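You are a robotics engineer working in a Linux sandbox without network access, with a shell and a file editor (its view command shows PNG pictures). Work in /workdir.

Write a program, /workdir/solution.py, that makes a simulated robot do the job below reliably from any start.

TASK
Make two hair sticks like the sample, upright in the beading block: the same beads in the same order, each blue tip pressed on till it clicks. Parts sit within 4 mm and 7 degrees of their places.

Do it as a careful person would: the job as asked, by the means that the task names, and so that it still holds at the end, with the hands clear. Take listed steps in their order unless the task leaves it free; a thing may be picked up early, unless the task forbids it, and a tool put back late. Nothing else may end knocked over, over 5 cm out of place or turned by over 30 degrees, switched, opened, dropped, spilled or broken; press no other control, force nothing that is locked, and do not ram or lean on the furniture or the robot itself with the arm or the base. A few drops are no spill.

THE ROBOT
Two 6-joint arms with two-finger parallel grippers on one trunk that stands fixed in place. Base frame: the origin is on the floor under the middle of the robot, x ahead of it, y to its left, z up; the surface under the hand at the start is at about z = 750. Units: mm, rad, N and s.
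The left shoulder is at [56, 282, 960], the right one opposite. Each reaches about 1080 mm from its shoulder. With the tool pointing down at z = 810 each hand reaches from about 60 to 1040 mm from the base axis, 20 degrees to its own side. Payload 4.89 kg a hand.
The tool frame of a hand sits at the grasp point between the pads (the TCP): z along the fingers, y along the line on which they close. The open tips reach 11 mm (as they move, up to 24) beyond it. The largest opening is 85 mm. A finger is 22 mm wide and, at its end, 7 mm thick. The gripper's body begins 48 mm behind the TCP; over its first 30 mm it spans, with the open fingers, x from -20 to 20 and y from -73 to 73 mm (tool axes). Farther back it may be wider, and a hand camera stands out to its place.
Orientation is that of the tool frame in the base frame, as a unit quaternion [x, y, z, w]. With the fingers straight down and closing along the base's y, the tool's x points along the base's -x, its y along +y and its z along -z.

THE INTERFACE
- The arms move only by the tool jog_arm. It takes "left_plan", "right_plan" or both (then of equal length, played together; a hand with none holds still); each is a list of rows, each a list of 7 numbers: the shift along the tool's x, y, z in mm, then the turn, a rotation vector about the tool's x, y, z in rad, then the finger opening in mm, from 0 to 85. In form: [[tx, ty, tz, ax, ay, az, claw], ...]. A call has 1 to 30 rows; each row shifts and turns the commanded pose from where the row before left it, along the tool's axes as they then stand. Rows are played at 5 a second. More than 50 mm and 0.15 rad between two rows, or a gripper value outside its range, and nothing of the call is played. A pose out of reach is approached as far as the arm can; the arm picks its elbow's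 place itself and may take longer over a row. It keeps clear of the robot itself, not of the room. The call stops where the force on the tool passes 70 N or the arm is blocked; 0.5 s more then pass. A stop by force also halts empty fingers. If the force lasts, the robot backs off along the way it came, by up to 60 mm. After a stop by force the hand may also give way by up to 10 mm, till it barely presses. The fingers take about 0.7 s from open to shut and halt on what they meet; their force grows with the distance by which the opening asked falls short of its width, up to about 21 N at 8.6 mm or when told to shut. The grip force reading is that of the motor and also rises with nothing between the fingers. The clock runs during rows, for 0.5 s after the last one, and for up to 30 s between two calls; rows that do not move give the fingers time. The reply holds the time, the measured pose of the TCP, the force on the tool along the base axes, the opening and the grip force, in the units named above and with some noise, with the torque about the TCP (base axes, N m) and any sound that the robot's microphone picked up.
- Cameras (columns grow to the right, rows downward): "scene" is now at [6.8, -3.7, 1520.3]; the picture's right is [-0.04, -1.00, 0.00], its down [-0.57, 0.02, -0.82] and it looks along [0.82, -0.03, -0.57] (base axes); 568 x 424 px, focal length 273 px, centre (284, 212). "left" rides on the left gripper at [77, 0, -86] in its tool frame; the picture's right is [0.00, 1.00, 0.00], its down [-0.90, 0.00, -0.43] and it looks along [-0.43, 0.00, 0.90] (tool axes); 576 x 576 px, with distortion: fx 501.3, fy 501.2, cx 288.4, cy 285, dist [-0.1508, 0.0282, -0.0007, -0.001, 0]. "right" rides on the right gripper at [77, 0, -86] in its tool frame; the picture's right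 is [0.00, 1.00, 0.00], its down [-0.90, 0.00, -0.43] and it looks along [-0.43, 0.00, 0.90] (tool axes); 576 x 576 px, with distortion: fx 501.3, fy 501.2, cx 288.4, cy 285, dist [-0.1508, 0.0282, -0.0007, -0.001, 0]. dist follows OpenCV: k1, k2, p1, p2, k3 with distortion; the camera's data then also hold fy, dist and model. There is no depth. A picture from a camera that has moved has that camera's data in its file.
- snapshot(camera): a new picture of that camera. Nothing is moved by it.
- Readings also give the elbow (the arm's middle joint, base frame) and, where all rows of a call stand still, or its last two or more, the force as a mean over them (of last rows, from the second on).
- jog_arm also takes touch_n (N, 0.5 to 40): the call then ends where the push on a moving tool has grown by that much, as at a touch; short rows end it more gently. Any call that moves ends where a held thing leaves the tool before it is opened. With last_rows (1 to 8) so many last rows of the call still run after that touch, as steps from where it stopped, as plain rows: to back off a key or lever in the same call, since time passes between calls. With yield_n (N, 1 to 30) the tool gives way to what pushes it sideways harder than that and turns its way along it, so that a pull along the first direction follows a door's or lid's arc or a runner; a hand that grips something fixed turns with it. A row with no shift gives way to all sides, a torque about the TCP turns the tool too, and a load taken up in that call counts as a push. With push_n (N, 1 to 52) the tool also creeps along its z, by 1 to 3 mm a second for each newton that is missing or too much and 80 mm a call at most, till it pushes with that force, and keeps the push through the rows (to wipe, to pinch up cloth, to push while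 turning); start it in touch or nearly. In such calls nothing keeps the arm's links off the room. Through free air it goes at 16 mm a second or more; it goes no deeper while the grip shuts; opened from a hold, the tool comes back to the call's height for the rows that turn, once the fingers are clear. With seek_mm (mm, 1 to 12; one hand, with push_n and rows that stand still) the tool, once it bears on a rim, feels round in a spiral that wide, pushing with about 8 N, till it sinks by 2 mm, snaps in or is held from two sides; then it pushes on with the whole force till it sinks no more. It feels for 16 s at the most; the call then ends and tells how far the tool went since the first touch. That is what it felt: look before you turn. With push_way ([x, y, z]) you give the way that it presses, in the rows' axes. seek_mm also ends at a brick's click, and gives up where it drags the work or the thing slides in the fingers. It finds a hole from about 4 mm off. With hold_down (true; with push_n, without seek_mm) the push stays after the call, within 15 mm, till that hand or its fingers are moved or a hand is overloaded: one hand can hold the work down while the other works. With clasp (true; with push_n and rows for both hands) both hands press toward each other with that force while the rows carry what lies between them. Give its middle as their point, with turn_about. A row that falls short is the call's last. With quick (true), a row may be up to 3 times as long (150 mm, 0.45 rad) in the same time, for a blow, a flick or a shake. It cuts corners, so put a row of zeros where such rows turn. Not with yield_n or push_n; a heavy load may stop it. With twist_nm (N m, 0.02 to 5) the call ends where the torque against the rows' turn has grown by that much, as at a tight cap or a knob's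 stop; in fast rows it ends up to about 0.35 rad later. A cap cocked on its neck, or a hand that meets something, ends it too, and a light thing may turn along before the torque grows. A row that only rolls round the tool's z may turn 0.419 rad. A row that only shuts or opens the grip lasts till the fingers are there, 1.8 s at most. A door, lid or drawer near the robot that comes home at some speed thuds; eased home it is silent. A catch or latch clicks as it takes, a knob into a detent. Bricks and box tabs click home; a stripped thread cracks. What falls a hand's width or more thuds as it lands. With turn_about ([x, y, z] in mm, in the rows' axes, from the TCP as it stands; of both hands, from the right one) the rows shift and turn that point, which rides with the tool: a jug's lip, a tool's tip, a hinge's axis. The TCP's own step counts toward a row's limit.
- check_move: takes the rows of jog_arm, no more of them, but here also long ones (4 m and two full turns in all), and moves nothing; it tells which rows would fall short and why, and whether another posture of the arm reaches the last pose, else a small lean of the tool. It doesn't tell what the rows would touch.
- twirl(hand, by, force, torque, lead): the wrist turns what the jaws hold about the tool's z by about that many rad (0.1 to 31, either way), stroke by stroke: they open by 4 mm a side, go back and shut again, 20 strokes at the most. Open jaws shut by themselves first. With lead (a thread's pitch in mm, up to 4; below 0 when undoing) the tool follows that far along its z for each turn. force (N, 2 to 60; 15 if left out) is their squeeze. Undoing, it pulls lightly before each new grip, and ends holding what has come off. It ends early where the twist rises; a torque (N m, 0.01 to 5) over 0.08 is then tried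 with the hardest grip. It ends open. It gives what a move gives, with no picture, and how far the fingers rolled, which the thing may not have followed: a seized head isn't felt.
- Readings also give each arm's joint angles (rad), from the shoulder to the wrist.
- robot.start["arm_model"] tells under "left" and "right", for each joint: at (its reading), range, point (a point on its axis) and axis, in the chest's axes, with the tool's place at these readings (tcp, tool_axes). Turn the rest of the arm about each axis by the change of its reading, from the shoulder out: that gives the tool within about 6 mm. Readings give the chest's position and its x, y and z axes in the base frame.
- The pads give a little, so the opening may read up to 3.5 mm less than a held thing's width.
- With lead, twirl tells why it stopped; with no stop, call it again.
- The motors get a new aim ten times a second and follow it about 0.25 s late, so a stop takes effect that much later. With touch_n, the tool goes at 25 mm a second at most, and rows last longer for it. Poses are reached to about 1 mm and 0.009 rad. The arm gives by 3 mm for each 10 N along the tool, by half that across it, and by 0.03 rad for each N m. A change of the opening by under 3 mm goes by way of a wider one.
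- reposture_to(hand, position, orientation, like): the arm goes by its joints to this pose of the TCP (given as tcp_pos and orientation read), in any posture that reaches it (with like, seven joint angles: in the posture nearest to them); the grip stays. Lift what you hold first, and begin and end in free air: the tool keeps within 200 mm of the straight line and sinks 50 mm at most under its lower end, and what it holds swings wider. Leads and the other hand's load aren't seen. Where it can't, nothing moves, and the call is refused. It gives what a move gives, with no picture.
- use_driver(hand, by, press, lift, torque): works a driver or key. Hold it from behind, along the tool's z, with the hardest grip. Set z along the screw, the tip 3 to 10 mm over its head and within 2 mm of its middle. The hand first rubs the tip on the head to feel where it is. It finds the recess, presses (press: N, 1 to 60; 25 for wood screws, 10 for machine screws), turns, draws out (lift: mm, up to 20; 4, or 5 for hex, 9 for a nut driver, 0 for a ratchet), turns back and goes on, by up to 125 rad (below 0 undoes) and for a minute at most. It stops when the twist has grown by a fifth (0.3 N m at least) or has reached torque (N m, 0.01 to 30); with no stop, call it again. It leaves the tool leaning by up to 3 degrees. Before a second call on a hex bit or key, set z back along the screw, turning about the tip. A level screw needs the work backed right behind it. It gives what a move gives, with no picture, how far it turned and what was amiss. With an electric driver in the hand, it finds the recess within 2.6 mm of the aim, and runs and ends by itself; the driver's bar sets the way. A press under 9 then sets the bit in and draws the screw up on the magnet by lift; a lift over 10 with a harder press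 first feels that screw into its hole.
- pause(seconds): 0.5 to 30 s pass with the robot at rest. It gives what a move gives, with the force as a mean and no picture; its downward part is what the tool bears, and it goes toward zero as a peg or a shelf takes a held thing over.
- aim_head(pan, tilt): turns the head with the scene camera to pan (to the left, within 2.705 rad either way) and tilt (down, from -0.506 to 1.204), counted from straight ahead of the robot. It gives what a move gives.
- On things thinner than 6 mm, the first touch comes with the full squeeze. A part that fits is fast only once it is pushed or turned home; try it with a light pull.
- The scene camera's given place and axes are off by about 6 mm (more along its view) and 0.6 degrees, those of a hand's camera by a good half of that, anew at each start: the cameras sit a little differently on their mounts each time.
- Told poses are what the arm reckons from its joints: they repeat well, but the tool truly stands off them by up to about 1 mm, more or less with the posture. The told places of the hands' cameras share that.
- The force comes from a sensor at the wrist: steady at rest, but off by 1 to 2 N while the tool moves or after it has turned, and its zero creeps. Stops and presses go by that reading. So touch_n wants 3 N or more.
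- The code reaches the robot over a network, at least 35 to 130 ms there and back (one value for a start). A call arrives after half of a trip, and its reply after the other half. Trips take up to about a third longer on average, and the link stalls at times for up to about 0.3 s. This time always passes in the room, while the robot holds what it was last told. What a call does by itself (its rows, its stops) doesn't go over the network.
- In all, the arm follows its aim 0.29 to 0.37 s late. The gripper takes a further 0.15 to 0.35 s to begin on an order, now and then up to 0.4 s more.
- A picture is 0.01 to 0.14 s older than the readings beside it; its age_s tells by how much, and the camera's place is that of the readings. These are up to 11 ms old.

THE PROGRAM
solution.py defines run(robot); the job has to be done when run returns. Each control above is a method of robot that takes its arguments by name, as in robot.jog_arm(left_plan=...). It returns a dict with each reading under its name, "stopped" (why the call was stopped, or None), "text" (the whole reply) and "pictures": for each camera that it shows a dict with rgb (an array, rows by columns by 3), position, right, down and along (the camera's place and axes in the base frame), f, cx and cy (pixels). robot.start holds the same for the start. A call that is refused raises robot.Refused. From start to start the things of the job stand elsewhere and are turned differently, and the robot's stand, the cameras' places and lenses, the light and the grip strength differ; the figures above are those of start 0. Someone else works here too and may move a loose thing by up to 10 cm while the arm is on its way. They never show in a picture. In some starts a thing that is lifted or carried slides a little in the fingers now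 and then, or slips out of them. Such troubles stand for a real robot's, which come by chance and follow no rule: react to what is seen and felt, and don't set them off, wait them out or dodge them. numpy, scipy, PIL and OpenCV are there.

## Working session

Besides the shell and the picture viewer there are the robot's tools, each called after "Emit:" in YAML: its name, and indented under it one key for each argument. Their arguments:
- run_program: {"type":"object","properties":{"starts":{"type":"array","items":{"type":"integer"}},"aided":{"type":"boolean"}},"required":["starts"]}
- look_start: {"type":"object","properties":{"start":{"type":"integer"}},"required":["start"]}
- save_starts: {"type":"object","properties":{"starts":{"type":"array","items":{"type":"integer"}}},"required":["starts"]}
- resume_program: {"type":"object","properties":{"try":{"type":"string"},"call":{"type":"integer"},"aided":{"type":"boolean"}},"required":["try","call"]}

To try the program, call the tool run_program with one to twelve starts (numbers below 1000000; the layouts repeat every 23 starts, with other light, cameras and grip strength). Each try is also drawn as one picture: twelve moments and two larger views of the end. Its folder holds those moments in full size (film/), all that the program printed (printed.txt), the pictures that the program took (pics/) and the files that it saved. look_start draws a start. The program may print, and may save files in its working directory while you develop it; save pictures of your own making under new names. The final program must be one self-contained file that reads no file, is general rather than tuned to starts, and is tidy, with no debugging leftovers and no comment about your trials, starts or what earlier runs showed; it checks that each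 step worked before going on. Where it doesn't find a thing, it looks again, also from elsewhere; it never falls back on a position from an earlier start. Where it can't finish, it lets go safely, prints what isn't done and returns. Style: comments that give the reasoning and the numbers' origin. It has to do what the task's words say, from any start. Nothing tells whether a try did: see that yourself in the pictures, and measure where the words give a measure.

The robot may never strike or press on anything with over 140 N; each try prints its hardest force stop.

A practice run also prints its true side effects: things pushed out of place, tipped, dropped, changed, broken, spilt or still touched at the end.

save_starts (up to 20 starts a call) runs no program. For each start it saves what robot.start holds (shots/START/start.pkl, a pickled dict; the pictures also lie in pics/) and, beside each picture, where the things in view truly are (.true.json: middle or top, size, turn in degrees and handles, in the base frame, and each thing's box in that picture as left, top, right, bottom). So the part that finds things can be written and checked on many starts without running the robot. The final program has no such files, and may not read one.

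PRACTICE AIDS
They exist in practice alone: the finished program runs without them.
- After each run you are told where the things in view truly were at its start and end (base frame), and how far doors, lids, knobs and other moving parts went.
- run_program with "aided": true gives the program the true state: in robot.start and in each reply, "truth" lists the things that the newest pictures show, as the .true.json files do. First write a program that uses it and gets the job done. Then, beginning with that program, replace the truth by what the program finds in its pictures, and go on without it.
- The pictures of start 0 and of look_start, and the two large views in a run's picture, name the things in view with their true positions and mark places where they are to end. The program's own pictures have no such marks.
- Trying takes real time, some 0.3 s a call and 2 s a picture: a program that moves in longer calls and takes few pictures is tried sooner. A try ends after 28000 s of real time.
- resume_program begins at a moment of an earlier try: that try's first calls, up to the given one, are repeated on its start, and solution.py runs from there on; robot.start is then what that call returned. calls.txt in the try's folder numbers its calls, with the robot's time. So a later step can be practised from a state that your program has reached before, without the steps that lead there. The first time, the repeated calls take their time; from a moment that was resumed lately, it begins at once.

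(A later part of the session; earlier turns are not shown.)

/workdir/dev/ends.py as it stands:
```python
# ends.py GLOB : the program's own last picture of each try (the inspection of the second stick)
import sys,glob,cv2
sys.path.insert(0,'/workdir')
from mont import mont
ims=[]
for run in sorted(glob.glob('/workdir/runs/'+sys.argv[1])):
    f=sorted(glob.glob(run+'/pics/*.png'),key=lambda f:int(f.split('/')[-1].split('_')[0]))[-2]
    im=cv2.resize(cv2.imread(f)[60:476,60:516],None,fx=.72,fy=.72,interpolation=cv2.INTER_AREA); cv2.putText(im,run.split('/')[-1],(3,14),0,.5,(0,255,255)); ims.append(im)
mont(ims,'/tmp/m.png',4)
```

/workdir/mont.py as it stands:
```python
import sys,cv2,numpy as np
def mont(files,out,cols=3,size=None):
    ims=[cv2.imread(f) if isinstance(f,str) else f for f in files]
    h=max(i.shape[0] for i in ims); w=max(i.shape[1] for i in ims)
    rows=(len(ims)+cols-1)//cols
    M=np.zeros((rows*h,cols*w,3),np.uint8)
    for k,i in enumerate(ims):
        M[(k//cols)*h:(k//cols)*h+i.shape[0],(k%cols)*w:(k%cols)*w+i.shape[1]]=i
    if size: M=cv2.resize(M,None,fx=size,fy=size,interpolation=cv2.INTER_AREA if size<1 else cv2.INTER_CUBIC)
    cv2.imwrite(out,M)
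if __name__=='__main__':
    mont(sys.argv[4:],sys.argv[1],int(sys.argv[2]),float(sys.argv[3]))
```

View /tmp/m.png

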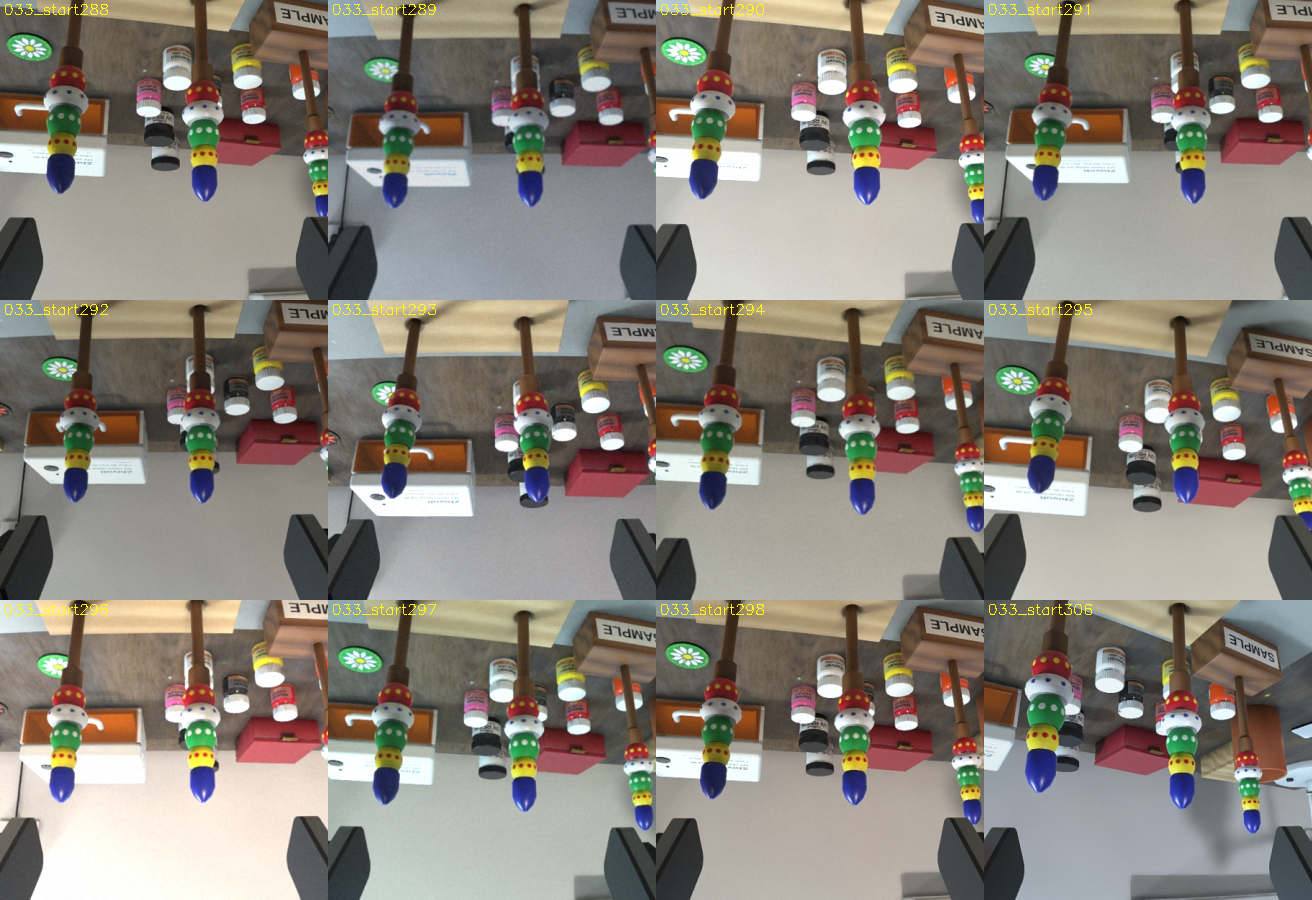

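View /workdir/runs/033_start306/film.png

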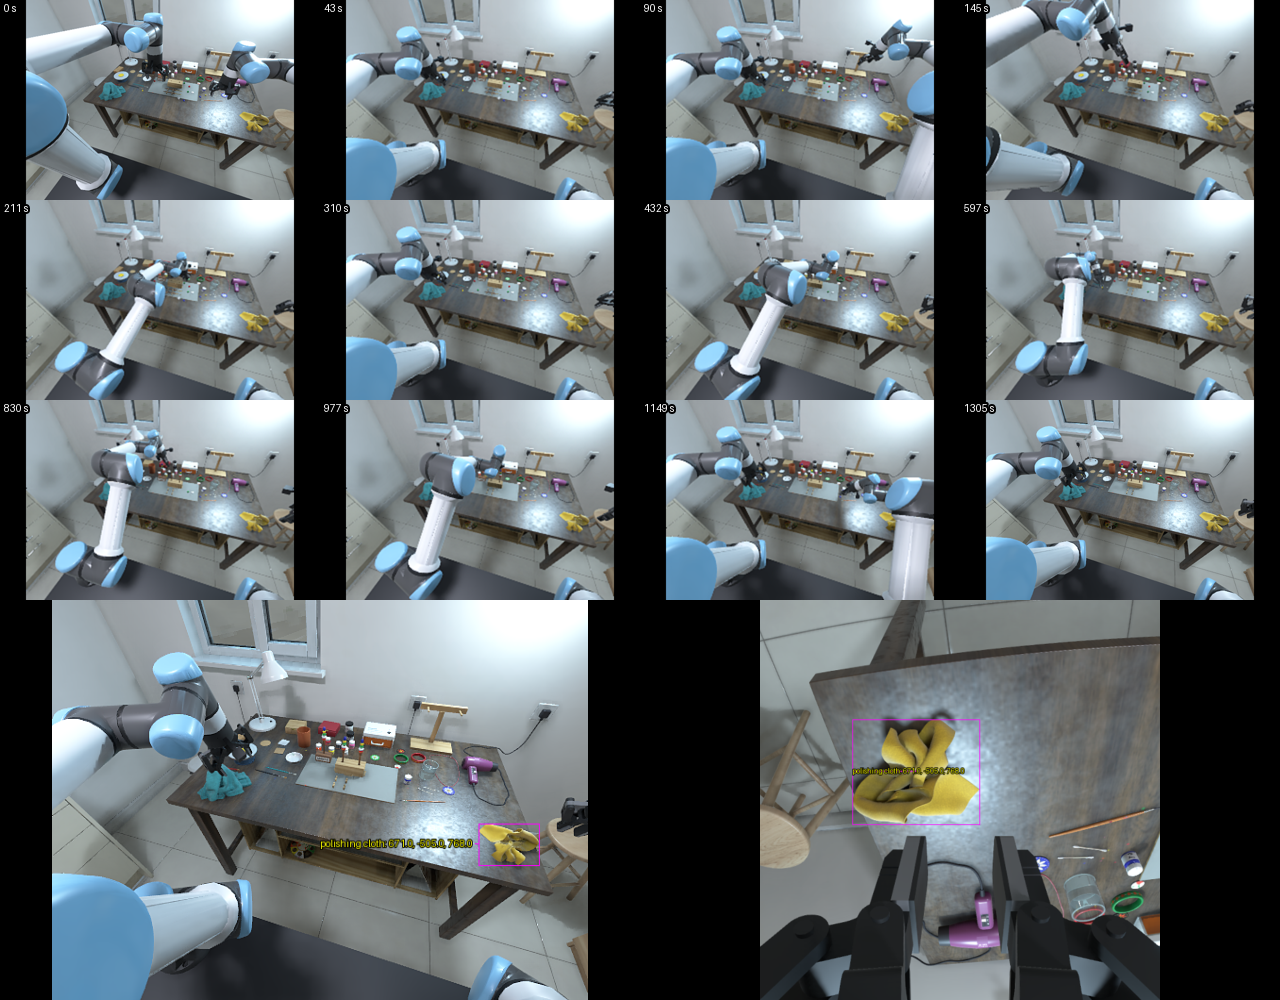

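Emit:
run_program:
  starts: [299,300,301,302,303,304,305,307,308,309,310,329]

```text
start 299: the program ran to its end; ended at 1091 s after 567 calls; force stops 0; side effects: none; picture: runs/034_start299/film.png
truly, at the start (base frame, mm): hair stick middle [695.0, 50.0, 774.0], turned 0.0 degrees; barrel bead middle [769.0, 182.0, 765.0], turned 97.0 degrees; disc bead middle [659.0, 196.0, 759.0], turned 74.0 degrees; round bead middle [718.0, 241.0, 765.0], turned -4.0 degrees; hair stick middle [742.0, 50.0, 774.0], turned 0.0 degrees; barrel bead middle [853.0, 265.0, 765.0], turned -75.0 degrees; disc bead middle [905.0, 64.0, 763.0], turned -78.0 degrees; round bead middle [851.0, -165.0, 765.0], turned -13.0 degrees; small bead middle [899.0, -86.0, 764.0], turned -134.0 degrees; pointed tip middle [790.0, 146.0, 767.0], turned 167.0 degrees; pointed tip middle [718.0, -58.0, 767.0], turned -176.0 degrees; flat paint brush middle [705.0, 385.0, 754.0], turned -98.0 degrees; resin brush middle [738.0, 385.0, 753.0], turned -94.0 degrees; mixing dish middle [840.0, 350.0, 763.0], turned -60.0 degrees; yellow pendant middle [780.0, 610.0, 805.0], turned -90.0 degrees; sample middle [882.0, 200.0, 852.0], turned -90.0 degrees
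truly, at the end (base frame, mm): hair stick middle [826.0, 90.0, 850.0], turned -40.0 degrees; barrel bead middle [823.0, 11.0, 883.0], turned 108.0 degrees; disc bead middle [827.0, 90.0, 895.0], turned 140.0 degrees; round bead middle [827.0, 90.0, 907.0], turned 27.0 degrees; small bead middle [822.0, 11.0, 921.0], turned -68.0 degrees; hair stick middle [824.0, 11.0, 850.0], turned -67.0 degrees; barrel bead middle [827.0, 90.0, 883.0], turned -95.0 degrees; disc bead middle [822.0, 11.0, 895.0], turned -31.0 degrees; round bead middle [822.0, 11.0, 907.0], turned 22.0 degrees; small bead middle [827.0, 90.0, 921.0], turned -125.0 degrees; pointed tip middle [827.0, 90.0, 936.0], turned 162.0 degrees; painted t-shirt middle [553.0, 589.0, 782.0], its own corners (two of the hem, then the upper outer ends) [[474.0, 585.0, 751.0], [546.0, 593.0, 751.0], [602.0, 491.0, 751.0], [498.0, 666.0, 751.0]], the middle of its top edge [637.0, 567.0, 755.0], 20% lying open; polishing cloth middle [571.0, -605.0, 768.0], its own corners [[503.0, -530.0, 755.0], [485.0, -613.0, 756.0], [652.0, -627.0, 751.0], [612.0, -507.0, 751.0]], 24% lying open; flat paint brush middle [705.0, 385.0, 754.0], turned -98.0 degrees; resin brush middle [738.0, 385.0, 753.0], turned -94.0 degrees; wooden liner brush middle [715.0, -295.0, 753.0], turned 103.0 degrees
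The sample, from the collar up: red bead, white bead, green bead, yellow bead
Both hair sticks stand finished in the block.

start 300: the program ran to its end; ended at 1194 s after 608 calls; force stops 0; side effects: none; picture: runs/034_start300/film.png
truly, at the start (base frame, mm): hair stick middle [695.0, 100.0, 774.0], turned 0.0 degrees; barrel bead middle [745.0, 396.0, 759.0], turned 22.0 degrees; disc bead middle [827.0, 311.0, 763.0], turned 168.0 degrees; round bead middle [703.0, 296.0, 765.0], turned 29.0 degrees; hair stick middle [742.0, 100.0, 774.0], turned 0.0 degrees; barrel bead middle [652.0, -37.0, 759.0], turned -39.0 degrees; disc bead middle [895.0, 60.0, 763.0], turned 174.0 degrees; round bead middle [852.0, -106.0, 765.0], turned -32.0 degrees; small bead middle [676.0, 222.0, 764.0], turned 85.0 degrees; pointed tip middle [629.0, 91.0, 757.0], turned -48.0 degrees; pointed tip middle [773.0, -175.0, 760.0], turned 134.0 degrees; wooden liner brush middle [715.0, -245.0, 753.0], turned 103.0 degrees; flat paint brush middle [705.0, 435.0, 754.0], turned -98.0 degrees; resin brush middle [748.0, 476.0, 753.0], turned -98.0 degrees; blue paint jar lid middle [825.0, -175.0, 785.0], turned -80.0 degrees; blue paint jar middle [825.0, -175.0, 768.0], turned -80.0 degrees
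truly, at the end (base frame, mm): hair stick middle [826.0, 140.0, 850.0], turned -40.0 degrees; barrel bead middle [825.0, 60.0, 883.0], turned -31.0 degrees; disc bead middle [827.0, 141.0, 895.0], turned 163.0 degrees; round bead middle [825.0, 60.0, 907.0], turned 2.0 degrees; small bead middle [825.0, 60.0, 921.0], turned -121.0 degrees; hair stick middle [825.0, 60.0, 850.0], turned -61.0 degrees; barrel bead middle [827.0, 141.0, 883.0], turned 74.0 degrees; disc bead middle [825.0, 61.0, 895.0], turned 170.0 degrees; round bead middle [827.0, 141.0, 907.0], turned 106.0 degrees; small bead middle [827.0, 140.0, 921.0], turned 82.0 degrees; pointed tip middle [827.0, 140.0, 936.0], turned 157.0 degrees; polishing cloth middle [571.0, -555.0, 768.0], its own corners [[503.0, -480.0, 755.0], [485.0, -563.0, 756.0], [652.0, -577.0, 751.0], [612.0, -457.0, 751.0]], 24% lying open; painted t-shirt middle [553.0, 639.0, 782.0], its own corners (two of the hem, then the upper outer ends) [[474.0, 635.0, 751.0], [546.0, 643.0, 751.0], [602.0, 541.0, 751.0], [498.0, 716.0, 751.0]], the middle of its top edge [637.0, 617.0, 755.0], 20% lying open; flat paint brush middle [705.0, 435.0, 754.0], turned -98.0 degrees; resin brush middle [748.0, 476.0, 753.0], turned -98.0 degrees
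truly, parts that move: banding wheel turns from 0 (shut) to 360 (open) degrees: -0 at the start, -0 to -0 on the way, -0 at the end; curing lamp button slides from 0 (shut) to 2 (open) mm: -0 at the start, -0 to -0 on the way, -0 at the end
The sample, from the collar up: red bead, white bead, green bead, yellow bead
Trying again: the right arm did not arrive: stopped in row 17 (right hand): the held thing left the tool; the commanded pose is now the measured one.
Both hair sticks stand finished in the block.

start 301: the program ran to its end; ended at 1319 s after 711 calls; force stops 0; side effects: none; picture: runs/034_start301/film.png
truly, at the start (base frame, mm): hair stick middle [695.0, 150.0, 774.0], turned 0.0 degrees; barrel bead middle [798.0, 248.0, 765.0], turned 109.0 degrees; disc bead middle [825.0, 345.0, 763.0], turned -75.0 degrees; round bead middle [854.0, 2.0, 765.0], turned -27.0 degrees; small bead middle [908.0, 153.0, 764.0], turned -145.0 degrees; hair stick middle [742.0, 150.0, 774.0], turned 0.0 degrees; barrel bead middle [896.0, 228.0, 765.0], turned 130.0 degrees; disc bead middle [875.0, -53.0, 763.0], turned 72.0 degrees; round bead middle [681.0, -68.0, 765.0], turned -167.0 degrees; small bead middle [688.0, -22.0, 764.0], turned 12.0 degrees; pointed tip middle [652.0, 117.0, 757.0], turned -75.0 degrees; pointed tip middle [812.0, -20.0, 767.0], turned -134.0 degrees; wooden liner brush middle [715.0, -195.0, 753.0], turned 103.0 degrees; blue paint jar lid middle [825.0, -125.0, 785.0], turned -80.0 degrees; cotton bud middle [785.0, -210.0, 752.0], turned 70.0 degrees; blue paint jar middle [825.0, -125.0, 768.0], turned -80.0 degrees
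truly, at the end (base frame, mm): hair stick middle [827.0, 191.0, 850.0], turned -40.0 degrees; barrel bead middle [827.0, 191.0, 883.0], turned 120.0 degrees; disc bead middle [827.0, 109.0, 895.0], turned -96.0 degrees; round bead middle [828.0, 192.0, 907.0], turned 14.0 degrees; small bead middle [828.0, 191.0, 921.0], turned 115.0 degrees; hair stick middle [826.0, 109.0, 850.0], turned -70.0 degrees; barrel bead middle [827.0, 109.0, 883.0], turned 151.0 degrees; disc bead middle [827.0, 191.0, 895.0], turned 88.0 degrees; round bead middle [827.0, 109.0, 907.0], turned -110.0 degrees; small bead middle [827.0, 108.0, 921.0], turned 20.0 degrees; pointed tip middle [827.0, 108.0, 936.0], turned -57.0 degrees; pointed tip middle [828.0, 191.0, 936.0], turned -79.0 degrees; polishing cloth middle [571.0, -505.0, 768.0], its own corners [[503.0, -430.0, 755.0], [485.0, -513.0, 756.0], [652.0, -527.0, 751.0], [612.0, -407.0, 751.0]], 24% lying open; painted t-shirt middle [553.0, 689.0, 782.0], its own corners (two of the hem, then the upper outer ends) [[474.0, 685.0, 751.0], [546.0, 693.0, 751.0], [602.0, 591.0, 751.0], [498.0, 766.0, 751.0]], the middle of its top edge [637.0, 667.0, 755.0], 20% lying open; flat paint brush middle [705.0, 485.0, 754.0], turned -98.0 degrees; resin brush middle [738.0, 485.0, 753.0], turned -94.0 degrees
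truly, parts that move: curing lamp button slides from 0 (shut) to 2 (open) mm: -0 at the start, -0 to -0 on the way, -0 at the end; banding wheel turns from 0 (shut) to 360 (open) degrees: -0 at the start, -0 to -0 on the way, -0 at the end
The sample, from the collar up: red bead, white bead, green bead, yellow bead
Trying again: the fingers closed to 0.0 mm, which is not the yellow bead.
Trying again: the left arm did not arrive: stopped in row 19 (left hand): the held thing left the tool; the commanded pose is now the measured one.
Trying again: the blue tip is no longer where it was.
Trying again: the left arm did not arrive: stopped in row 19 (left hand): the held thing left the tool; the commanded pose is now the measured one.
Both hair sticks stand finished in the block.

start 302: the program ran to its end; ended at 1620 s after 816 calls; force stops 0; side effects: liner brush was pushed out of place; picture: runs/034_start302/film.png
truly, at the start (base frame, mm): hair stick middle [745.0, -49.0, 774.0], turned 0.0 degrees; barrel bead middle [945.0, 17.0, 765.0], turned -11.0 degrees; disc bead middle [797.0, 217.0, 757.0], turned 25.0 degrees; small bead middle [960.0, -19.0, 764.0], turned -90.0 degrees; hair stick middle [792.0, -49.0, 774.0], turned 0.0 degrees; barrel bead middle [730.0, -250.0, 765.0], turned -77.0 degrees; disc bead middle [897.0, -231.0, 763.0], turned -12.0 degrees; round bead middle [945.0, -249.0, 765.0], turned 90.0 degrees; small bead middle [894.0, -268.0, 764.0], turned 155.0 degrees; pointed tip middle [727.0, 121.0, 767.0], turned 178.0 degrees; pointed tip middle [822.0, -250.0, 767.0], turned 39.0 degrees; wooden liner brush middle [765.0, -395.0, 753.0], turned 103.0 degrees; cotton bud middle [835.0, -410.0,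 752.0], turned 70.0 degrees; polishing cloth middle [621.0, -705.0, 768.0], its own corners [[553.0, -630.0, 755.0], [535.0, -713.0, 756.0], [703.0, -726.0, 751.0], [662.0, -607.0, 751.0]], 24% lying open; cotton bud middle [858.0, -435.0, 752.0], turned 81.0 degrees; blue paint jar lid middle [875.0, -325.0, 785.0], turned -80.0 degrees
truly, at the end (base frame, mm): hair stick middle [876.0, -11.0, 850.0], turned -28.0 degrees; round bead middle [878.0, -10.0, 907.0], turned -55.0 degrees; hair stick middle [876.0, -92.0, 850.0], turned -46.0 degrees; small bead middle [878.0, -11.0, 921.0], turned 158.0 degrees; pointed tip middle [878.0, -11.0, 936.0], turned -11.0 degrees; painted t-shirt middle [603.0, 489.0, 782.0], its own corners (two of the hem, then the upper outer ends) [[524.0, 485.0, 751.0], [596.0, 493.0, 751.0], [652.0, 391.0, 751.0], [548.0, 566.0, 751.0]], the middle of its top edge [687.0, 467.0, 755.0], 20% lying open
truly, parts that move: banding wheel turns from 0 (shut) to 360 (open) degrees: -0 at the start, -0 to -0 on the way, -0 at the end; curing lamp button slides from 0 (shut) to 2 (open) mm: -0 at the start, -0 to -0 on the way, -0 at the end; plain jewellery box lid turns from 0 (shut) to 105 (open) degrees: -0 at the start, -0 to -0 on the way, -0 at the end; curing lamp drawer slides from 0 (shut) to 100 (open) mm: 0 at the start, 0 to 0 on the way, 0 at the end; hair dryer switch slides from 0 (shut) to 24 (open) mm: -0 at the start, -0 to -0 on the way, -0 at the end
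The sample, from the collar up: red bead, white bead, green bead, yellow bead
Trying again: the right arm did not arrive: stopped in row 2 (right hand): the held thing left the tool; the commanded pose is now the measured one.
Trying again: the white bead has slipped out of the fingers.
Both hair sticks stand finished in the block.

start 303: the program ran to its end; ended at 1030 s after 547 calls; force stops 0; side effects: none; picture: runs/034_start303/film.png
truly, at the start (base frame, mm): hair stick middle [745.0, 150.0, 774.0], turned 0.0 degrees; barrel bead middle [845.0, 268.0, 765.0], turned 24.0 degrees; disc bead middle [726.0, 445.0, 755.0], turned 27.0 degrees; round bead middle [671.0, 73.0, 758.0], turned 136.0 degrees; small bead middle [805.0, 291.0, 764.0], turned -36.0 degrees; hair stick middle [792.0, 150.0, 774.0], turned 0.0 degrees; barrel bead middle [775.0, -68.0, 765.0], turned -73.0 degrees; disc bead middle [935.0, -15.0, 763.0], turned -38.0 degrees; round bead middle [954.0, 201.0, 765.0], turned 108.0 degrees; small bead middle [827.0, 34.0, 764.0], turned -4.0 degrees; pointed tip middle [725.0, 36.0, 767.0], turned 77.0 degrees; wooden liner brush middle [765.0, -195.0, 753.0], turned 103.0 degrees; flat paint brush middle [755.0, 485.0, 754.0], turned -98.0 degrees; polishing cloth middle [621.0, -505.0, 768.0], its own corners [[553.0, -430.0, 755.0], [535.0, -513.0, 756.0], [702.0, -527.0, 751.0], [662.0, -407.0, 751.0]], 24% lying open; cotton bud middle [835.0, -210.0, 752.0], turned 70.0 degrees; resin brush middle [788.0, 485.0, 753.0], turned -94.0 degrees
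truly, at the end (base frame, mm): hair stick middle [875.0, 189.0, 850.0], turned -39.0 degrees; barrel bead middle [876.0, 188.0, 883.0], turned 26.0 degrees; disc bead middle [875.0, 110.0, 895.0], turned 117.0 degrees; round bead middle [875.0, 188.0, 907.0], turned 171.0 degrees; small bead middle [875.0, 110.0, 921.0], turned -35.0 degrees; hair stick middle [875.0, 110.0, 850.0], turned -57.0 degrees; barrel bead middle [874.0, 110.0, 883.0], turned -67.0 degrees; disc bead middle [876.0, 188.0, 895.0], turned -19.0 degrees; round bead middle [875.0, 110.0, 907.0], turned 162.0 degrees; small bead middle [875.0, 188.0, 921.0], turned 9.0 degrees; pointed tip middle [875.0, 188.0, 936.0], turned -167.0 degrees; polishing cloth middle [621.0, -505.0, 768.0], its own corners [[553.0, -430.0, 755.0], [535.0, -513.0, 756.0], [702.0, -527.0, 751.0], [662.0, -407.0, 751.0]], 24% lying open; painted t-shirt middle [603.0, 689.0, 782.0], its own corners (two of the hem, then the upper outer ends) [[524.0, 685.0, 751.0], [596.0, 693.0, 751.0], [652.0, 591.0, 751.0], [548.0, 766.0, 751.0]], the middle of its top edge [687.0, 667.0, 755.0], 20% lying open
truly, parts that move: banding wheel turns from 0 (shut) to 360 (open) degrees: -0 at the start, -0 to -0 on the way, -0 at the end
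The sample, from the collar up: red bead, white bead, green bead, yellow bead
Both hair sticks stand finished in the block.

start 304: the program ran to its end; ended at 1202 s after 599 calls; force stops 0; side effects: none; picture: runs/034_start304/film.png
truly, at the start (base frame, mm): hair stick middle [745.0, -50.0, 774.0], turned 0.0 degrees; barrel bead middle [807.0, 230.0, 759.0], turned 135.0 degrees; disc bead middle [798.0, -179.0, 763.0], turned -32.0 degrees; round bead middle [819.0, 112.0, 765.0], turned 28.0 degrees; small bead middle [739.0, 167.0, 764.0], turned 152.0 degrees; hair stick middle [792.0, -50.0, 774.0], turned 0.0 degrees; disc bead middle [938.0, -215.0, 763.0], turned -13.0 degrees; round bead middle [740.0, -290.0, 757.0], turned 51.0 degrees; small bead middle [929.0, -166.0, 764.0], turned -16.0 degrees; pointed tip middle [793.0, 178.0, 767.0], turned 33.0 degrees; flat paint brush middle [755.0, 285.0, 754.0], turned -98.0 degrees; painted t-shirt middle [603.0, 489.0, 782.0], its own corners (two of the hem, then the upper outer ends) [[524.0, 485.0, 751.0], [596.0, 493.0, 751.0], [652.0, 391.0, 751.0], [548.0, 566.0, 751.0]], the middle of its top edge [687.0, 467.0, 755.0], 20% lying open; resin brush middle [788.0, 285.0, 753.0], turned -94.0 degrees; wooden liner brush middle [765.0, -395.0, 753.0], turned 103.0 degrees
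truly, at the end (base frame, mm): hair stick middle [875.0, -12.0, 850.0], turned -13.0 degrees; barrel bead middle [876.0, -90.0, 883.0], turned -19.0 degrees; disc bead middle [877.0, -90.0, 895.0], turned -52.0 degrees; round bead middle [878.0, -90.0, 907.0], turned 14.0 degrees; small bead middle [875.0, -14.0, 921.0], turned 134.0 degrees; hair stick middle [876.0, -90.0, 850.0], turned -45.0 degrees; disc bead middle [875.0, -13.0, 895.0], turned 4.0 degrees; round bead middle [875.0, -13.0, 907.0], turned -63.0 degrees; small bead middle [877.0, -90.0, 921.0], turned -4.0 degrees; pointed tip middle [875.0, -13.0, 936.0], turned 24.0 degrees; pointed tip middle [877.0, -90.0, 936.0], turned -98.0 degrees; painted t-shirt middle [603.0, 489.0, 782.0], its own corners (two of the hem, then the upper outer ends) [[524.0, 485.0, 751.0], [596.0, 493.0, 751.0], [652.0, 391.0, 751.0], [548.0, 566.0, 751.0]], the middle of its top edge [687.0, 467.0, 755.0], 20% lying open
truly, parts that move: banding wheel turns from 0 (shut) to 360 (open) degrees: -0 at the start, -0 to -0 on the way, -0 at the end; curing lamp button slides from 0 (shut) to 2 (open) mm: -0 at the start, -0 to -0 on the way, -0 at the end; curing lamp drawer slides from 0 (shut) to 100 (open) mm: 0 at the start, 0 to 0 on the way, 0 at the end
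The sample, from the collar up: red bead, white bead, green bead, yellow bead
Trying again: the yellow bead is no longer where it was.
Both hair sticks stand finished in the block.

start 305: the program ran to its end; ended at 1115 s after 576 calls; force stops 0; side effects: none; picture: runs/034_start305/film.png
truly, at the start (base frame, mm): hair stick middle [745.0, -50.0, 774.0], turned 0.0 degrees; barrel bead middle [749.0, -160.0, 765.0], turned -89.0 degrees; disc bead middle [958.0, -21.0, 763.0], turned 65.0 degrees; round bead middle [792.0, -161.0, 765.0], turned -118.0 degrees; small bead middle [789.0, 150.0, 764.0], turned 172.0 degrees; hair stick middle [792.0, -50.0, 774.0], turned 0.0 degrees; barrel bead middle [726.0, -320.0, 757.0], turned -69.0 degrees; disc bead middle [729.0, 116.0, 763.0], turned 36.0 degrees; round bead middle [772.0, -255.0, 765.0], turned 163.0 degrees; small bead middle [909.0, -141.0, 764.0], turned -95.0 degrees; pointed tip middle [791.0, 109.0, 767.0], turned -47.0 degrees; wooden liner brush middle [765.0, -395.0, 753.0], turned 103.0 degrees; cotton bud middle [835.0, -410.0, 752.0], turned 70.0 degrees; polishing cloth middle [621.0, -705.0, 768.0], its own corners [[553.0, -630.0, 755.0], [534.0, -713.0, 756.0], [702.0, -727.0, 751.0], [662.0, -607.0, 751.0]], 24% lying open; cotton bud middle [858.0, -435.0, 752.0], turned 81.0 degrees; blue paint jar lid middle [875.0, -325.0, 785.0], turned -80.0 degrees
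truly, at the end (base frame, mm): hair stick middle [876.0, -10.0, 850.0], turned -22.0 degrees; barrel bead middle [877.0, -10.0, 883.0], turned -148.0 degrees; disc bead middle [877.0, -88.0, 895.0], turned 30.0 degrees; round bead middle [877.0, -11.0, 907.0], turned -140.0 degrees; small bead middle [877.0, -11.0, 921.0], turned -141.0 degrees; hair stick middle [876.0, -89.0, 850.0], turned -35.0 degrees; barrel bead middle [876.0, -88.0, 883.0], turned -166.0 degrees; disc bead middle [877.0, -10.0, 895.0], turned 29.0 degrees; round bead middle [877.0, -88.0, 907.0], turned 138.0 degrees; small bead middle [877.0, -88.0, 921.0], turned -119.0 degrees; painted t-shirt middle [603.0, 489.0, 782.0], its own corners (two of the hem, then the upper outer ends) [[524.0, 485.0, 751.0], [596.0, 493.0, 751.0], [652.0, 391.0, 751.0], [548.0, 566.0, 751.0]], the middle of its top edge [687.0, 467.0, 755.0], 20% lying open
truly, parts that move: banding wheel turns from 0 (shut) to 360 (open) degrees: -0 at the start, -0 to -0 on the way, -0 at the end; curing lamp button slides from 0 (shut) to 2 (open) mm: -0 at the start, -0 to -0 on the way, -0 at the end
The sample, from the collar up: red bead, white bead, green bead, yellow bead
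Trying again: the red bead is no longer where it was.
Both hair sticks stand finished in the block.

start 307: the program ran to its end; ended at 1056 s after 555 calls; force stops 0; side effects: none; picture: runs/034_start307/film.png
truly, at the start (base frame, mm): hair stick middle [695.0, 1.0, 774.0], turned 0.0 degrees; barrel bead middle [690.0, 196.0, 765.0], turned -153.0 degrees; disc bead middle [827.0, 196.0, 763.0], turned -47.0 degrees; round bead middle [727.0, -160.0, 765.0], turned -165.0 degrees; small bead middle [728.0, 244.0, 757.0], turned 173.0 degrees; hair stick middle [742.0, 1.0, 774.0], turned 0.0 degrees; disc bead middle [790.0, -112.0, 763.0], turned 85.0 degrees; round bead middle [759.0, -296.0, 757.0], turned -22.0 degrees; small bead middle [805.0, 137.0, 764.0], turned 158.0 degrees; pointed tip middle [669.0, 148.0, 767.0], turned -38.0 degrees; pointed tip middle [710.0, -227.0, 767.0], turned 89.0 degrees; wooden liner brush middle [715.0, -345.0, 753.0], turned 103.0 degrees; blue paint jar lid middle [825.0, -275.0, 785.0], turned -80.0 degrees; cotton bud middle [785.0, -360.0, 752.0], turned 70.0 degrees; cotton bud middle [808.0, -385.0, 752.0], turned 81.0 degrees; blue paint jar middle [825.0, -275.0, 768.0], turned -80.0 degrees
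truly, at the end (base frame, mm): hair stick middle [823.0, 41.0, 850.0], turned -16.0 degrees; barrel bead middle [823.0, 41.0, 883.0], turned -169.0 degrees; disc bead middle [827.0, -40.0, 895.0], turned -65.0 degrees; round bead middle [823.0, 41.0, 907.0], turned -160.0 degrees; small bead middle [823.0, 42.0, 921.0], turned -153.0 degrees; hair stick middle [826.0, -40.0, 850.0], turned -46.0 degrees; barrel bead middle [826.0, -40.0, 883.0], turned 138.0 degrees; disc bead middle [823.0, 41.0, 895.0], turned 69.0 degrees; round bead middle [827.0, -40.0, 907.0], turned -17.0 degrees; small bead middle [827.0, -39.0, 921.0], turned 134.0 degrees; pointed tip middle [823.0, 42.0, 936.0], turned 38.0 degrees; painted t-shirt middle [553.0, 539.0, 782.0], its own corners (two of the hem, then the upper outer ends) [[474.0, 535.0, 751.0], [546.0, 543.0, 751.0], [602.0, 441.0, 751.0], [498.0, 616.0, 751.0]], the middle of its top edge [637.0, 517.0, 755.0], 20% lying open; polishing cloth middle [571.0, -655.0, 768.0], its own corners [[503.0, -580.0, 755.0], [485.0, -663.0, 756.0], [653.0, -676.0, 751.0], [612.0, -557.0, 751.0]], 24% lying open; flat paint brush middle [705.0, 335.0, 754.0], turned -98.0 degrees; wooden liner brush middle [715.0, -345.0, 753.0], turned 103.0 degrees; resin brush middle [738.0, 335.0, 753.0], turned -94.0 degrees
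truly, parts that move: banding wheel turns from 0 (shut) to 360 (open) degrees: -0 at the start, -0 to -0 on the way, -0 at the end; curing lamp button slides from 0 (shut) to 2 (open) mm: -0 at the start, -0 to -0 on the way, -0 at the end; curing lamp drawer slides from 0 (shut) to 100 (open) mm: 0 at the start, 0 to 0 on the way, 0 at the end
The sample, from the collar up: red bead, white bead, green bead, yellow bead
Trying again: the green bead has slipped out of the fingers.
Both hair sticks stand finished in the block.

start 308: the program ran to its end; ended at 1035 s after 548 calls; force stops 0; side effects: none; picture: runs/034_start308/film.png
truly, at the start (base frame, mm): hair stick middle [695.0, 101.0, 774.0], turned 0.0 degrees; barrel bead middle [753.0, 382.0, 757.0], turned 19.0 degrees; disc bead middle [706.0, 284.0, 763.0], turned -31.0 degrees; round bead middle [715.0, 341.0, 758.0], turned -100.0 degrees; small bead middle [860.0, -4.0, 764.0], turned -139.0 degrees; hair stick middle [742.0, 101.0, 774.0], turned 0.0 degrees; barrel bead middle [887.0, 161.0, 765.0], turned 142.0 degrees; disc bead middle [903.0, -45.0, 763.0], turned -17.0 degrees; round bead middle [755.0, -163.0, 757.0], turned -12.0 degrees; small bead middle [872.0, -139.0, 756.0], turned -125.0 degrees; pointed tip middle [654.0, 261.0, 757.0], turned 91.0 degrees; pointed tip middle [700.0, -89.0, 767.0], turned 176.0 degrees; flat paint brush middle [706.0, 435.0, 754.0], turned -99.0 degrees; resin brush middle [738.0, 435.0, 753.0], turned -94.0 degrees; painted t-shirt middle [553.0, 639.0, 782.0], its own corners (two of the hem, then the upper outer ends) [[474.0, 635.0, 751.0], [546.0, 643.0, 751.0], [602.0, 541.0, 751.0], [498.0, 716.0, 751.0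]], the middle of its top edge [637.0, 617.0, 755.0], 20% lying open; mixing dish middle [840.0, 400.0, 763.0], turned -60.0 degrees
truly, at the end (base frame, mm): hair stick middle [825.0, 140.0, 850.0], turned -40.0 degrees; barrel bead middle [825.0, 140.0, 883.0], turned 101.0 degrees; disc bead middle [827.0, 58.0, 895.0], turned 14.0 degrees; round bead middle [825.0, 141.0, 907.0], turned 41.0 degrees; small bead middle [828.0, 59.0, 921.0], turned -125.0 degrees; hair stick middle [826.0, 59.0, 850.0], turned -69.0 degrees; barrel bead middle [827.0, 59.0, 883.0], turned 159.0 degrees; disc bead middle [825.0, 140.0, 895.0], turned 2.0 degrees; round bead middle [827.0, 58.0, 907.0], turned 3.0 degrees; small bead middle [825.0, 141.0, 921.0], turned -29.0 degrees; pointed tip middle [825.0, 140.0, 936.0], turned 98.0 degrees; polishing cloth middle [571.0, -555.0, 768.0], its own corners [[503.0, -480.0, 755.0], [485.0, -563.0, 756.0], [653.0, -576.0, 751.0], [612.0, -457.0, 751.0]], 24% lying open; painted t-shirt middle [553.0, 639.0, 782.0], its own corners (two of the hem, then the upper outer ends) [[474.0, 635.0, 751.0], [546.0, 643.0, 751.0], [602.0, 541.0, 751.0], [498.0, 716.0, 751.0]], the middle of its top edge [637.0, 617.0, 755.0], 20% lying open; flat paint brush middle [706.0, 435.0, 754.0], turned -99.0 degrees; resin brush middle [738.0, 435.0, 753.0], turned -94.0 degrees
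truly, parts that move: banding wheel turns from 0 (shut) to 360 (open) degrees: -0 at the start, -0 to -0 on the way, -0 at the end
The sample, from the collar up: red bead, white bead, green bead, yellow bead
Both hair sticks stand finished in the block.

start 309: the program ran to its end; ended at 1307 s after 663 calls; force stops 0; side effects: none; picture: runs/034_start309/film.png
truly, at the start (base frame, mm): hair stick middle [745.0, 50.0, 774.0], turned 0.0 degrees; barrel bead middle [725.0, 312.0, 757.0], turned 154.0 degrees; disc bead middle [722.0, 237.0, 763.0], turned 165.0 degrees; round bead middle [868.0, 231.0, 765.0], turned 141.0 degrees; small bead middle [792.0, 271.0, 764.0], turned -42.0 degrees; hair stick middle [792.0, 50.0, 774.0], turned 0.0 degrees; barrel bead middle [900.0, -200.0, 759.0], turned 146.0 degrees; round bead middle [793.0, -61.0, 765.0], turned 76.0 degrees; small bead middle [950.0, -105.0, 764.0], turned -6.0 degrees; pointed tip middle [935.0, 114.0, 767.0], turned 180.0 degrees; pointed tip middle [786.0, 161.0, 767.0], turned -147.0 degrees; wooden liner brush middle [765.0, -295.0, 753.0], turned 103.0 degrees; cotton bud middle [835.0, -310.0, 752.0], turned 70.0 degrees; blue paint jar lid middle [875.0, -225.0, 785.0], turned -80.0 degrees; cotton bud middle [858.0, -335.0, 752.0], turned 81.0 degrees; blue paint jar middle [875.0, -225.0, 768.0], turned -80.0 degrees
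truly, at the end (base frame, mm): hair stick middle [875.0, 88.0, 850.0], turned -86.0 degrees; barrel bead middle [875.0, 10.0, 883.0], turned 129.0 degrees; disc bead middle [875.0, 9.0, 895.0], turned -129.0 degrees; round bead middle [875.0, 10.0, 907.0], turned 129.0 degrees; small bead middle [875.0, 9.0, 921.0], turned -16.0 degrees; hair stick middle [875.0, 10.0, 850.0], turned -50.0 degrees; barrel bead middle [875.0, 87.0, 883.0], turned 100.0 degrees; disc bead middle [875.0, 87.0, 895.0], turned 32.0 degrees; round bead middle [875.0, 87.0, 907.0], turned 88.0 degrees; small bead middle [875.0, 86.0, 921.0], turned -13.0 degrees; pointed tip middle [875.0, 87.0, 936.0], turned -136.0 degrees; painted t-shirt middle [603.0, 589.0, 782.0], its own corners (two of the hem, then the upper outer ends) [[524.0, 585.0, 751.0], [596.0, 593.0, 751.0], [652.0, 491.0, 751.0], [548.0, 666.0, 751.0]], the middle of its top edge [687.0, 567.0, 755.0], 20% lying open; polishing cloth middle [621.0, -605.0, 768.0], its own corners [[553.0, -530.0, 755.0], [535.0, -613.0, 756.0], [702.0, -627.0, 751.0], [662.0, -507.0, 751.0]], 24% lying open; flat paint brush middle [755.0, 385.0, 754.0], turned -98.0 degrees
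truly, parts that move: banding wheel turns from 0 (shut) to 360 (open) degrees: -0 at the start, -0 to -0 on the way, -0 at the end
The sample, from the collar up: red bead, white bead, green bead, yellow bead
Trying again: the right arm did not arrive: stopped in row 25 (right hand): the held thing left the tool; the commanded pose is now the measured one.
Trying again: the green bead is no longer where it was.
Both hair sticks stand finished in the block.

start 310: the program ran to its end; ended at 1162 s after 605 calls; force stops 0; side effects: none; picture: runs/034_start310/film.png
truly, at the start (base frame, mm): hair stick middle [745.0, 50.0, 774.0], turned 0.0 degrees; barrel bead middle [787.0, 222.0, 765.0], turned 97.0 degrees; disc bead middle [789.0, 336.0, 758.0], turned 64.0 degrees; round bead middle [725.0, 251.0, 765.0], turned -7.0 degrees; small bead middle [854.0, 201.0, 764.0], turned 77.0 degrees; hair stick middle [792.0, 50.0, 774.0], turned 0.0 degrees; barrel bead middle [830.0, 150.0, 765.0], turned -105.0 degrees; disc bead middle [959.0, -237.0, 755.0], turned -69.0 degrees; round bead middle [794.0, -83.0, 765.0], turned -7.0 degrees; small bead middle [725.0, 161.0, 764.0], turned 179.0 degrees; pointed tip middle [722.0, 212.0, 767.0], turned 104.0 degrees; pointed tip middle [716.0, -101.0, 767.0], turned -94.0 degrees; flat paint brush middle [755.0, 385.0, 754.0], turned -98.0 degrees; painted t-shirt middle [603.0, 589.0, 782.0], its own corners (two of the hem, then the upper outer ends) [[524.0, 585.0, 751.0], [596.0, 593.0, 751.0], [652.0, 491.0, 751.0], [548.0, 666.0, 751.0]], the middle of its top edge [687.0, 567.0, 755.0], 20% lying open; resin brush middle [800.0, 395.0, 753.0], turned -94.0 degrees; wooden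 liner brush middle [765.0, -295.0, 753.0], turned 103.0 degrees
truly, at the end (base frame, mm): hair stick middle [877.0, 90.0, 850.0], turned 5.0 degrees; barrel bead middle [877.0, 90.0, 883.0], turned 88.0 degrees; disc bead middle [878.0, 90.0, 895.0], turned 137.0 degrees; round bead middle [878.0, 90.0, 907.0], turned 55.0 degrees; small bead middle [876.0, 6.0, 921.0], turned 86.0 degrees; hair stick middle [875.0, 8.0, 850.0], turned -26.0 degrees; barrel bead middle [875.0, 7.0, 883.0], turned -82.0 degrees; disc bead middle [875.0, 7.0, 895.0], turned -5.0 degrees; round bead middle [875.0, 6.0, 907.0], turned -31.0 degrees; small bead middle [878.0, 90.0, 921.0], turned -116.0 degrees; pointed tip middle [878.0, 90.0, 936.0], turned -26.0 degrees; painted t-shirt middle [603.0, 589.0, 782.0], its own corners (two of the hem, then the upper outer ends) [[524.0, 585.0, 751.0], [596.0, 593.0, 751.0], [652.0, 491.0, 751.0], [548.0, 666.0, 751.0]], the middle of its top edge [687.0, 567.0, 755.0], 20% lying open; polishing cloth middle [621.0, -605.0, 768.0], its own corners [[553.0, -530.0, 755.0], [535.0, -613.0, 756.0], [702.0, -627.0, 751.0], [662.0, -507.0, 751.0]], 24% lying open; flat paint brush middle [755.0, 385.0, 754.0], turned -98.0 degrees
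truly, parts that move: curing lamp drawer slides from 0 (shut) to 100 (open) mm: 0 at the start, 0 to 0 on the way, 0 at the end; curing lamp button slides from 0 (shut) to 2 (open) mm: -0 at the start, -0 to -0 on the way, -0 at the end; hair dryer switch slides from 0 (shut) to 24 (open) mm: -0 at the start, -0 to -0 on the way, -0 at the end; banding wheel turns from 0 (shut) to 360 (open) degrees: -0 at the start, -0 to -0 on the way, -0 at the end
The sample, from the collar up: red bead, white bead, green bead, yellow bead
Trying again: the red bead is no longer where it was.
Both hair sticks stand finished in the block.

start 329: the program ran to its end; ended at 1094 s after 571 calls; force stops 0; side effects: none; picture: runs/034_start329/film.png
truly, at the start (base frame, mm): hair stick middle [795.0, 150.0, 774.0], turned 0.0 degrees; barrel bead middle [932.0, 365.0, 765.0], turned 25.0 degrees; disc bead middle [759.0, 81.0, 760.0], turned -17.0 degrees; round bead middle [860.0, 14.0, 765.0], turned -170.0 degrees; small bead middle [767.0, 430.0, 756.0], turned -147.0 degrees; hair stick middle [842.0, 150.0, 774.0], turned 0.0 degrees; barrel bead middle [942.0, 11.0, 765.0], turned 103.0 degrees; disc bead middle [865.0, -28.0, 763.0], turned 84.0 degrees; round bead middle [983.0, 66.0, 765.0], turned -81.0 degrees; small bead middle [870.0, -147.0, 756.0], turned -50.0 degrees; pointed tip middle [744.0, 33.0, 757.0], turned -58.0 degrees; pointed tip middle [833.0, -102.0, 757.0], turned 155.0 degrees; wooden liner brush middle [815.0, -195.0, 753.0], turned 103.0 degrees; flat paint brush middle [803.0, 524.0, 754.0], turned -95.0 degrees; resin brush middle [838.0, 485.0, 753.0], turned -94.0 degrees; small project board middle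 [890.0, 150.0, 762.0], turned -90.0 degrees
truly, at the end (base frame, mm): hair stick middle [926.0, 191.0, 850.0], turned 31.0 degrees; barrel bead middle [926.0, 191.0, 883.0], turned 45.0 degrees; disc bead middle [925.0, 112.0, 895.0], turned 72.0 degrees; round bead middle [927.0, 192.0, 907.0], turned 171.0 degrees; small bead middle [927.0, 192.0, 921.0], turned -106.0 degrees; hair stick middle [925.0, 111.0, 850.0], turned 21.0 degrees; barrel bead middle [925.0, 112.0, 883.0], turned 73.0 degrees; disc bead middle [927.0, 191.0, 895.0], turned 85.0 degrees; round bead middle [925.0, 112.0, 907.0], turned -25.0 degrees; small bead middle [925.0, 112.0, 921.0], turned 18.0 degrees; pointed tip middle [927.0, 192.0, 936.0], turned -56.0 degrees; polishing cloth middle [671.0, -505.0, 768.0], its own corners [[603.0, -430.0, 755.0], [585.0, -513.0, 756.0], [752.0, -527.0, 751.0], [712.0, -407.0, 751.0]], 24% lying open
truly, parts that move: banding wheel turns from 0 (shut) to 360 (open) degrees: -0 at the start, -0 to -0 on the way, -0 at the end; curing lamp drawer slides from 0 (shut) to 100 (open) mm: 0 at the start, 0 to 0 on the way, 0 at the end; curing lamp button slides from 0 (shut) to 2 (open) mm: -0 at the start, -0 to -0 on the way, -0 at the end
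The sample, from the collar up: red bead, white bead, green bead, yellow bead
Both hair sticks stand finished in the block.
```

```bash
cd /workdir && python3 dev/ends.py '034_*'; ls runs/034_start302/pics/*.png | sed 's/.*\///;s/.png//' | tr '\n' ' '; cat dev/pv.py; cat $(ls runs/034_start302/pics/*.json | tail -1) | head -c 600
```

```text
000_left 000_right 000_scene 003_left 007_right 011_left 014_left 018_right 022_left 024_left 028_left 031_left 033_left 037_left 039_left 042_left 048_right 051_right 053_right 056_right 058_right 061_right 064_right 066_right 068_right 071_right 073_right 075_right 078_right 080_right 082_right 085_right 087_right 089_right 092_right 094_right 096_right 100_left 102_left 104_left 107_left 109_left 111_left 115_right 117_right 119_right 123_left 125_left 127_left 130_left 132_left 134_left 138_right 140_right 142_right 146_right 151_right 152_right 163_right 165_right 167_right 172_right 177_right 178_right 190_right 192_right 194_right 196_right 198_right 200_right 204_right 209_right 211_right 213_right 217_right 225_right 228_right 230_right 232_right 234_right 236_right 239_right 245_right 247_right 249_right 252_right 261_right 263_right 265_right 267_right 269_right 271_right 275_right 280_right 282_right 284_right 287_right 295_right 297_right 299_right 302_left 305_left 307_left 310_left 315_left 319_left 321_left 324_left 331_right 333_right 335_right 339_right 341_right 343_right 346_right 351_right 353_right 355_right 358_right 367_right 369_right 371_right 373_right 375_right 377_right 381_right 386_right 388_right 390_right 393_right 402_right 404_right 406_right 410_left 412_left 414_left 417_left 422_left 426_left 428_left 431_left 452_right 454_right 457_right 459_right 461_right 463_right 465_right 467_right 469_right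 472_right 477_right 484_right 486_right 488_right 490_right 492_right 494_right 498_right 503_right 507_right 509_right 512_right 520_right 522_right 524_right 527_right 529_right 531_right 535_right 540_right 543_right 545_right 548_right 553_right 555_right 557_right 559_right 561_right 563_right 567_right 569_right 571_right 573_right 575_right 577_right 579_right 581_right 583_right 585_right 587_right 589_right 591_right 593_right 595_right 597_right 599_right 601_right 603_right 605_right 607_right 612_left 614_left 616_left 618_left 620_left 622_left 624_left 626_left 628_left 632_right 634_right 636_right 638_right 641_right 643_right 646_left 648_left 650_left 653_right 655_right 657_right 660_right 662_right 664_right 667_left 669_left 671_left 673_left 676_left 678_left 680_left 682_left 684_left 687_right 689_right 691_right 693_right 695_right 697_right 700_right 705_right 706_right 716_right 718_right 720_right 723_right 728_right 731_right 733_right 736_right 745_right 747_right 749_right 752_right 754_right 756_right 759_right 764_right 767_right 769_right 772_right 781_right 783_right 785_right 788_right 790_right 792_right 795_right 800_right 803_right 805_right 808_right 816_right 818_right 820_right 823_right 825_right 827_right 830_right 835_right 838_right 840_right 843_right 862_right 864_right 866_right 868_right 870_right 872_right # pv.py RUN scale n... : pictures by call number, for runs without the recorder
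import sys,glob,cv2,json,numpy as np
sys.path.insert(0,'/workdir')
from mont import mont
run=glob.glob('/workdir/runs/'+sys.argv[1])[0]
calls=[int(l.split()[0]) for l in open(run+'/calls.txt') if l.strip().endswith('snapshot')]
pics=sorted([f for f in glob.glob(run+'/pics/*.png') if not f.split('/')[-1].startswith('000')],key=lambda f:int(f.split('/')[-1].split('_')[0]))
snaps=dict(zip(calls,pics)); z=float(sys.argv[2]); ims=[]
assert len(calls)==len(pics),(len(calls),len(pics))
for n in map(int,sys.argv[3:]):
    n=max(k for k in snaps if k<=n); im=cv2.resize(cv2.imread(snaps[n]),None,fx=z,fy=z,interpolation=cv2.INTER_AREA); cv2.putText(im,str(n),(3,14),0,.5,(0,255,255)); ims.append(im); print(n,snaps[n])
mont(ims,'/tmp/m.png',min(len(ims),int(2.7/z)))
{"position": [667.4, -10.4, 951.0], "right": [0.0016, 1.0, -0.0003], "down": [0.3215, -0.0002, 0.9469], "along": [0.9469, -0.0015, -0.3215], "f": 501.3, "cx": 288.4, "cy": 285.0, "fy": 501.2, "dist": [-0.1508, 0.0282, -0.0007, -0.001, 0], "model": "radial", "age_s": 0.023}
```

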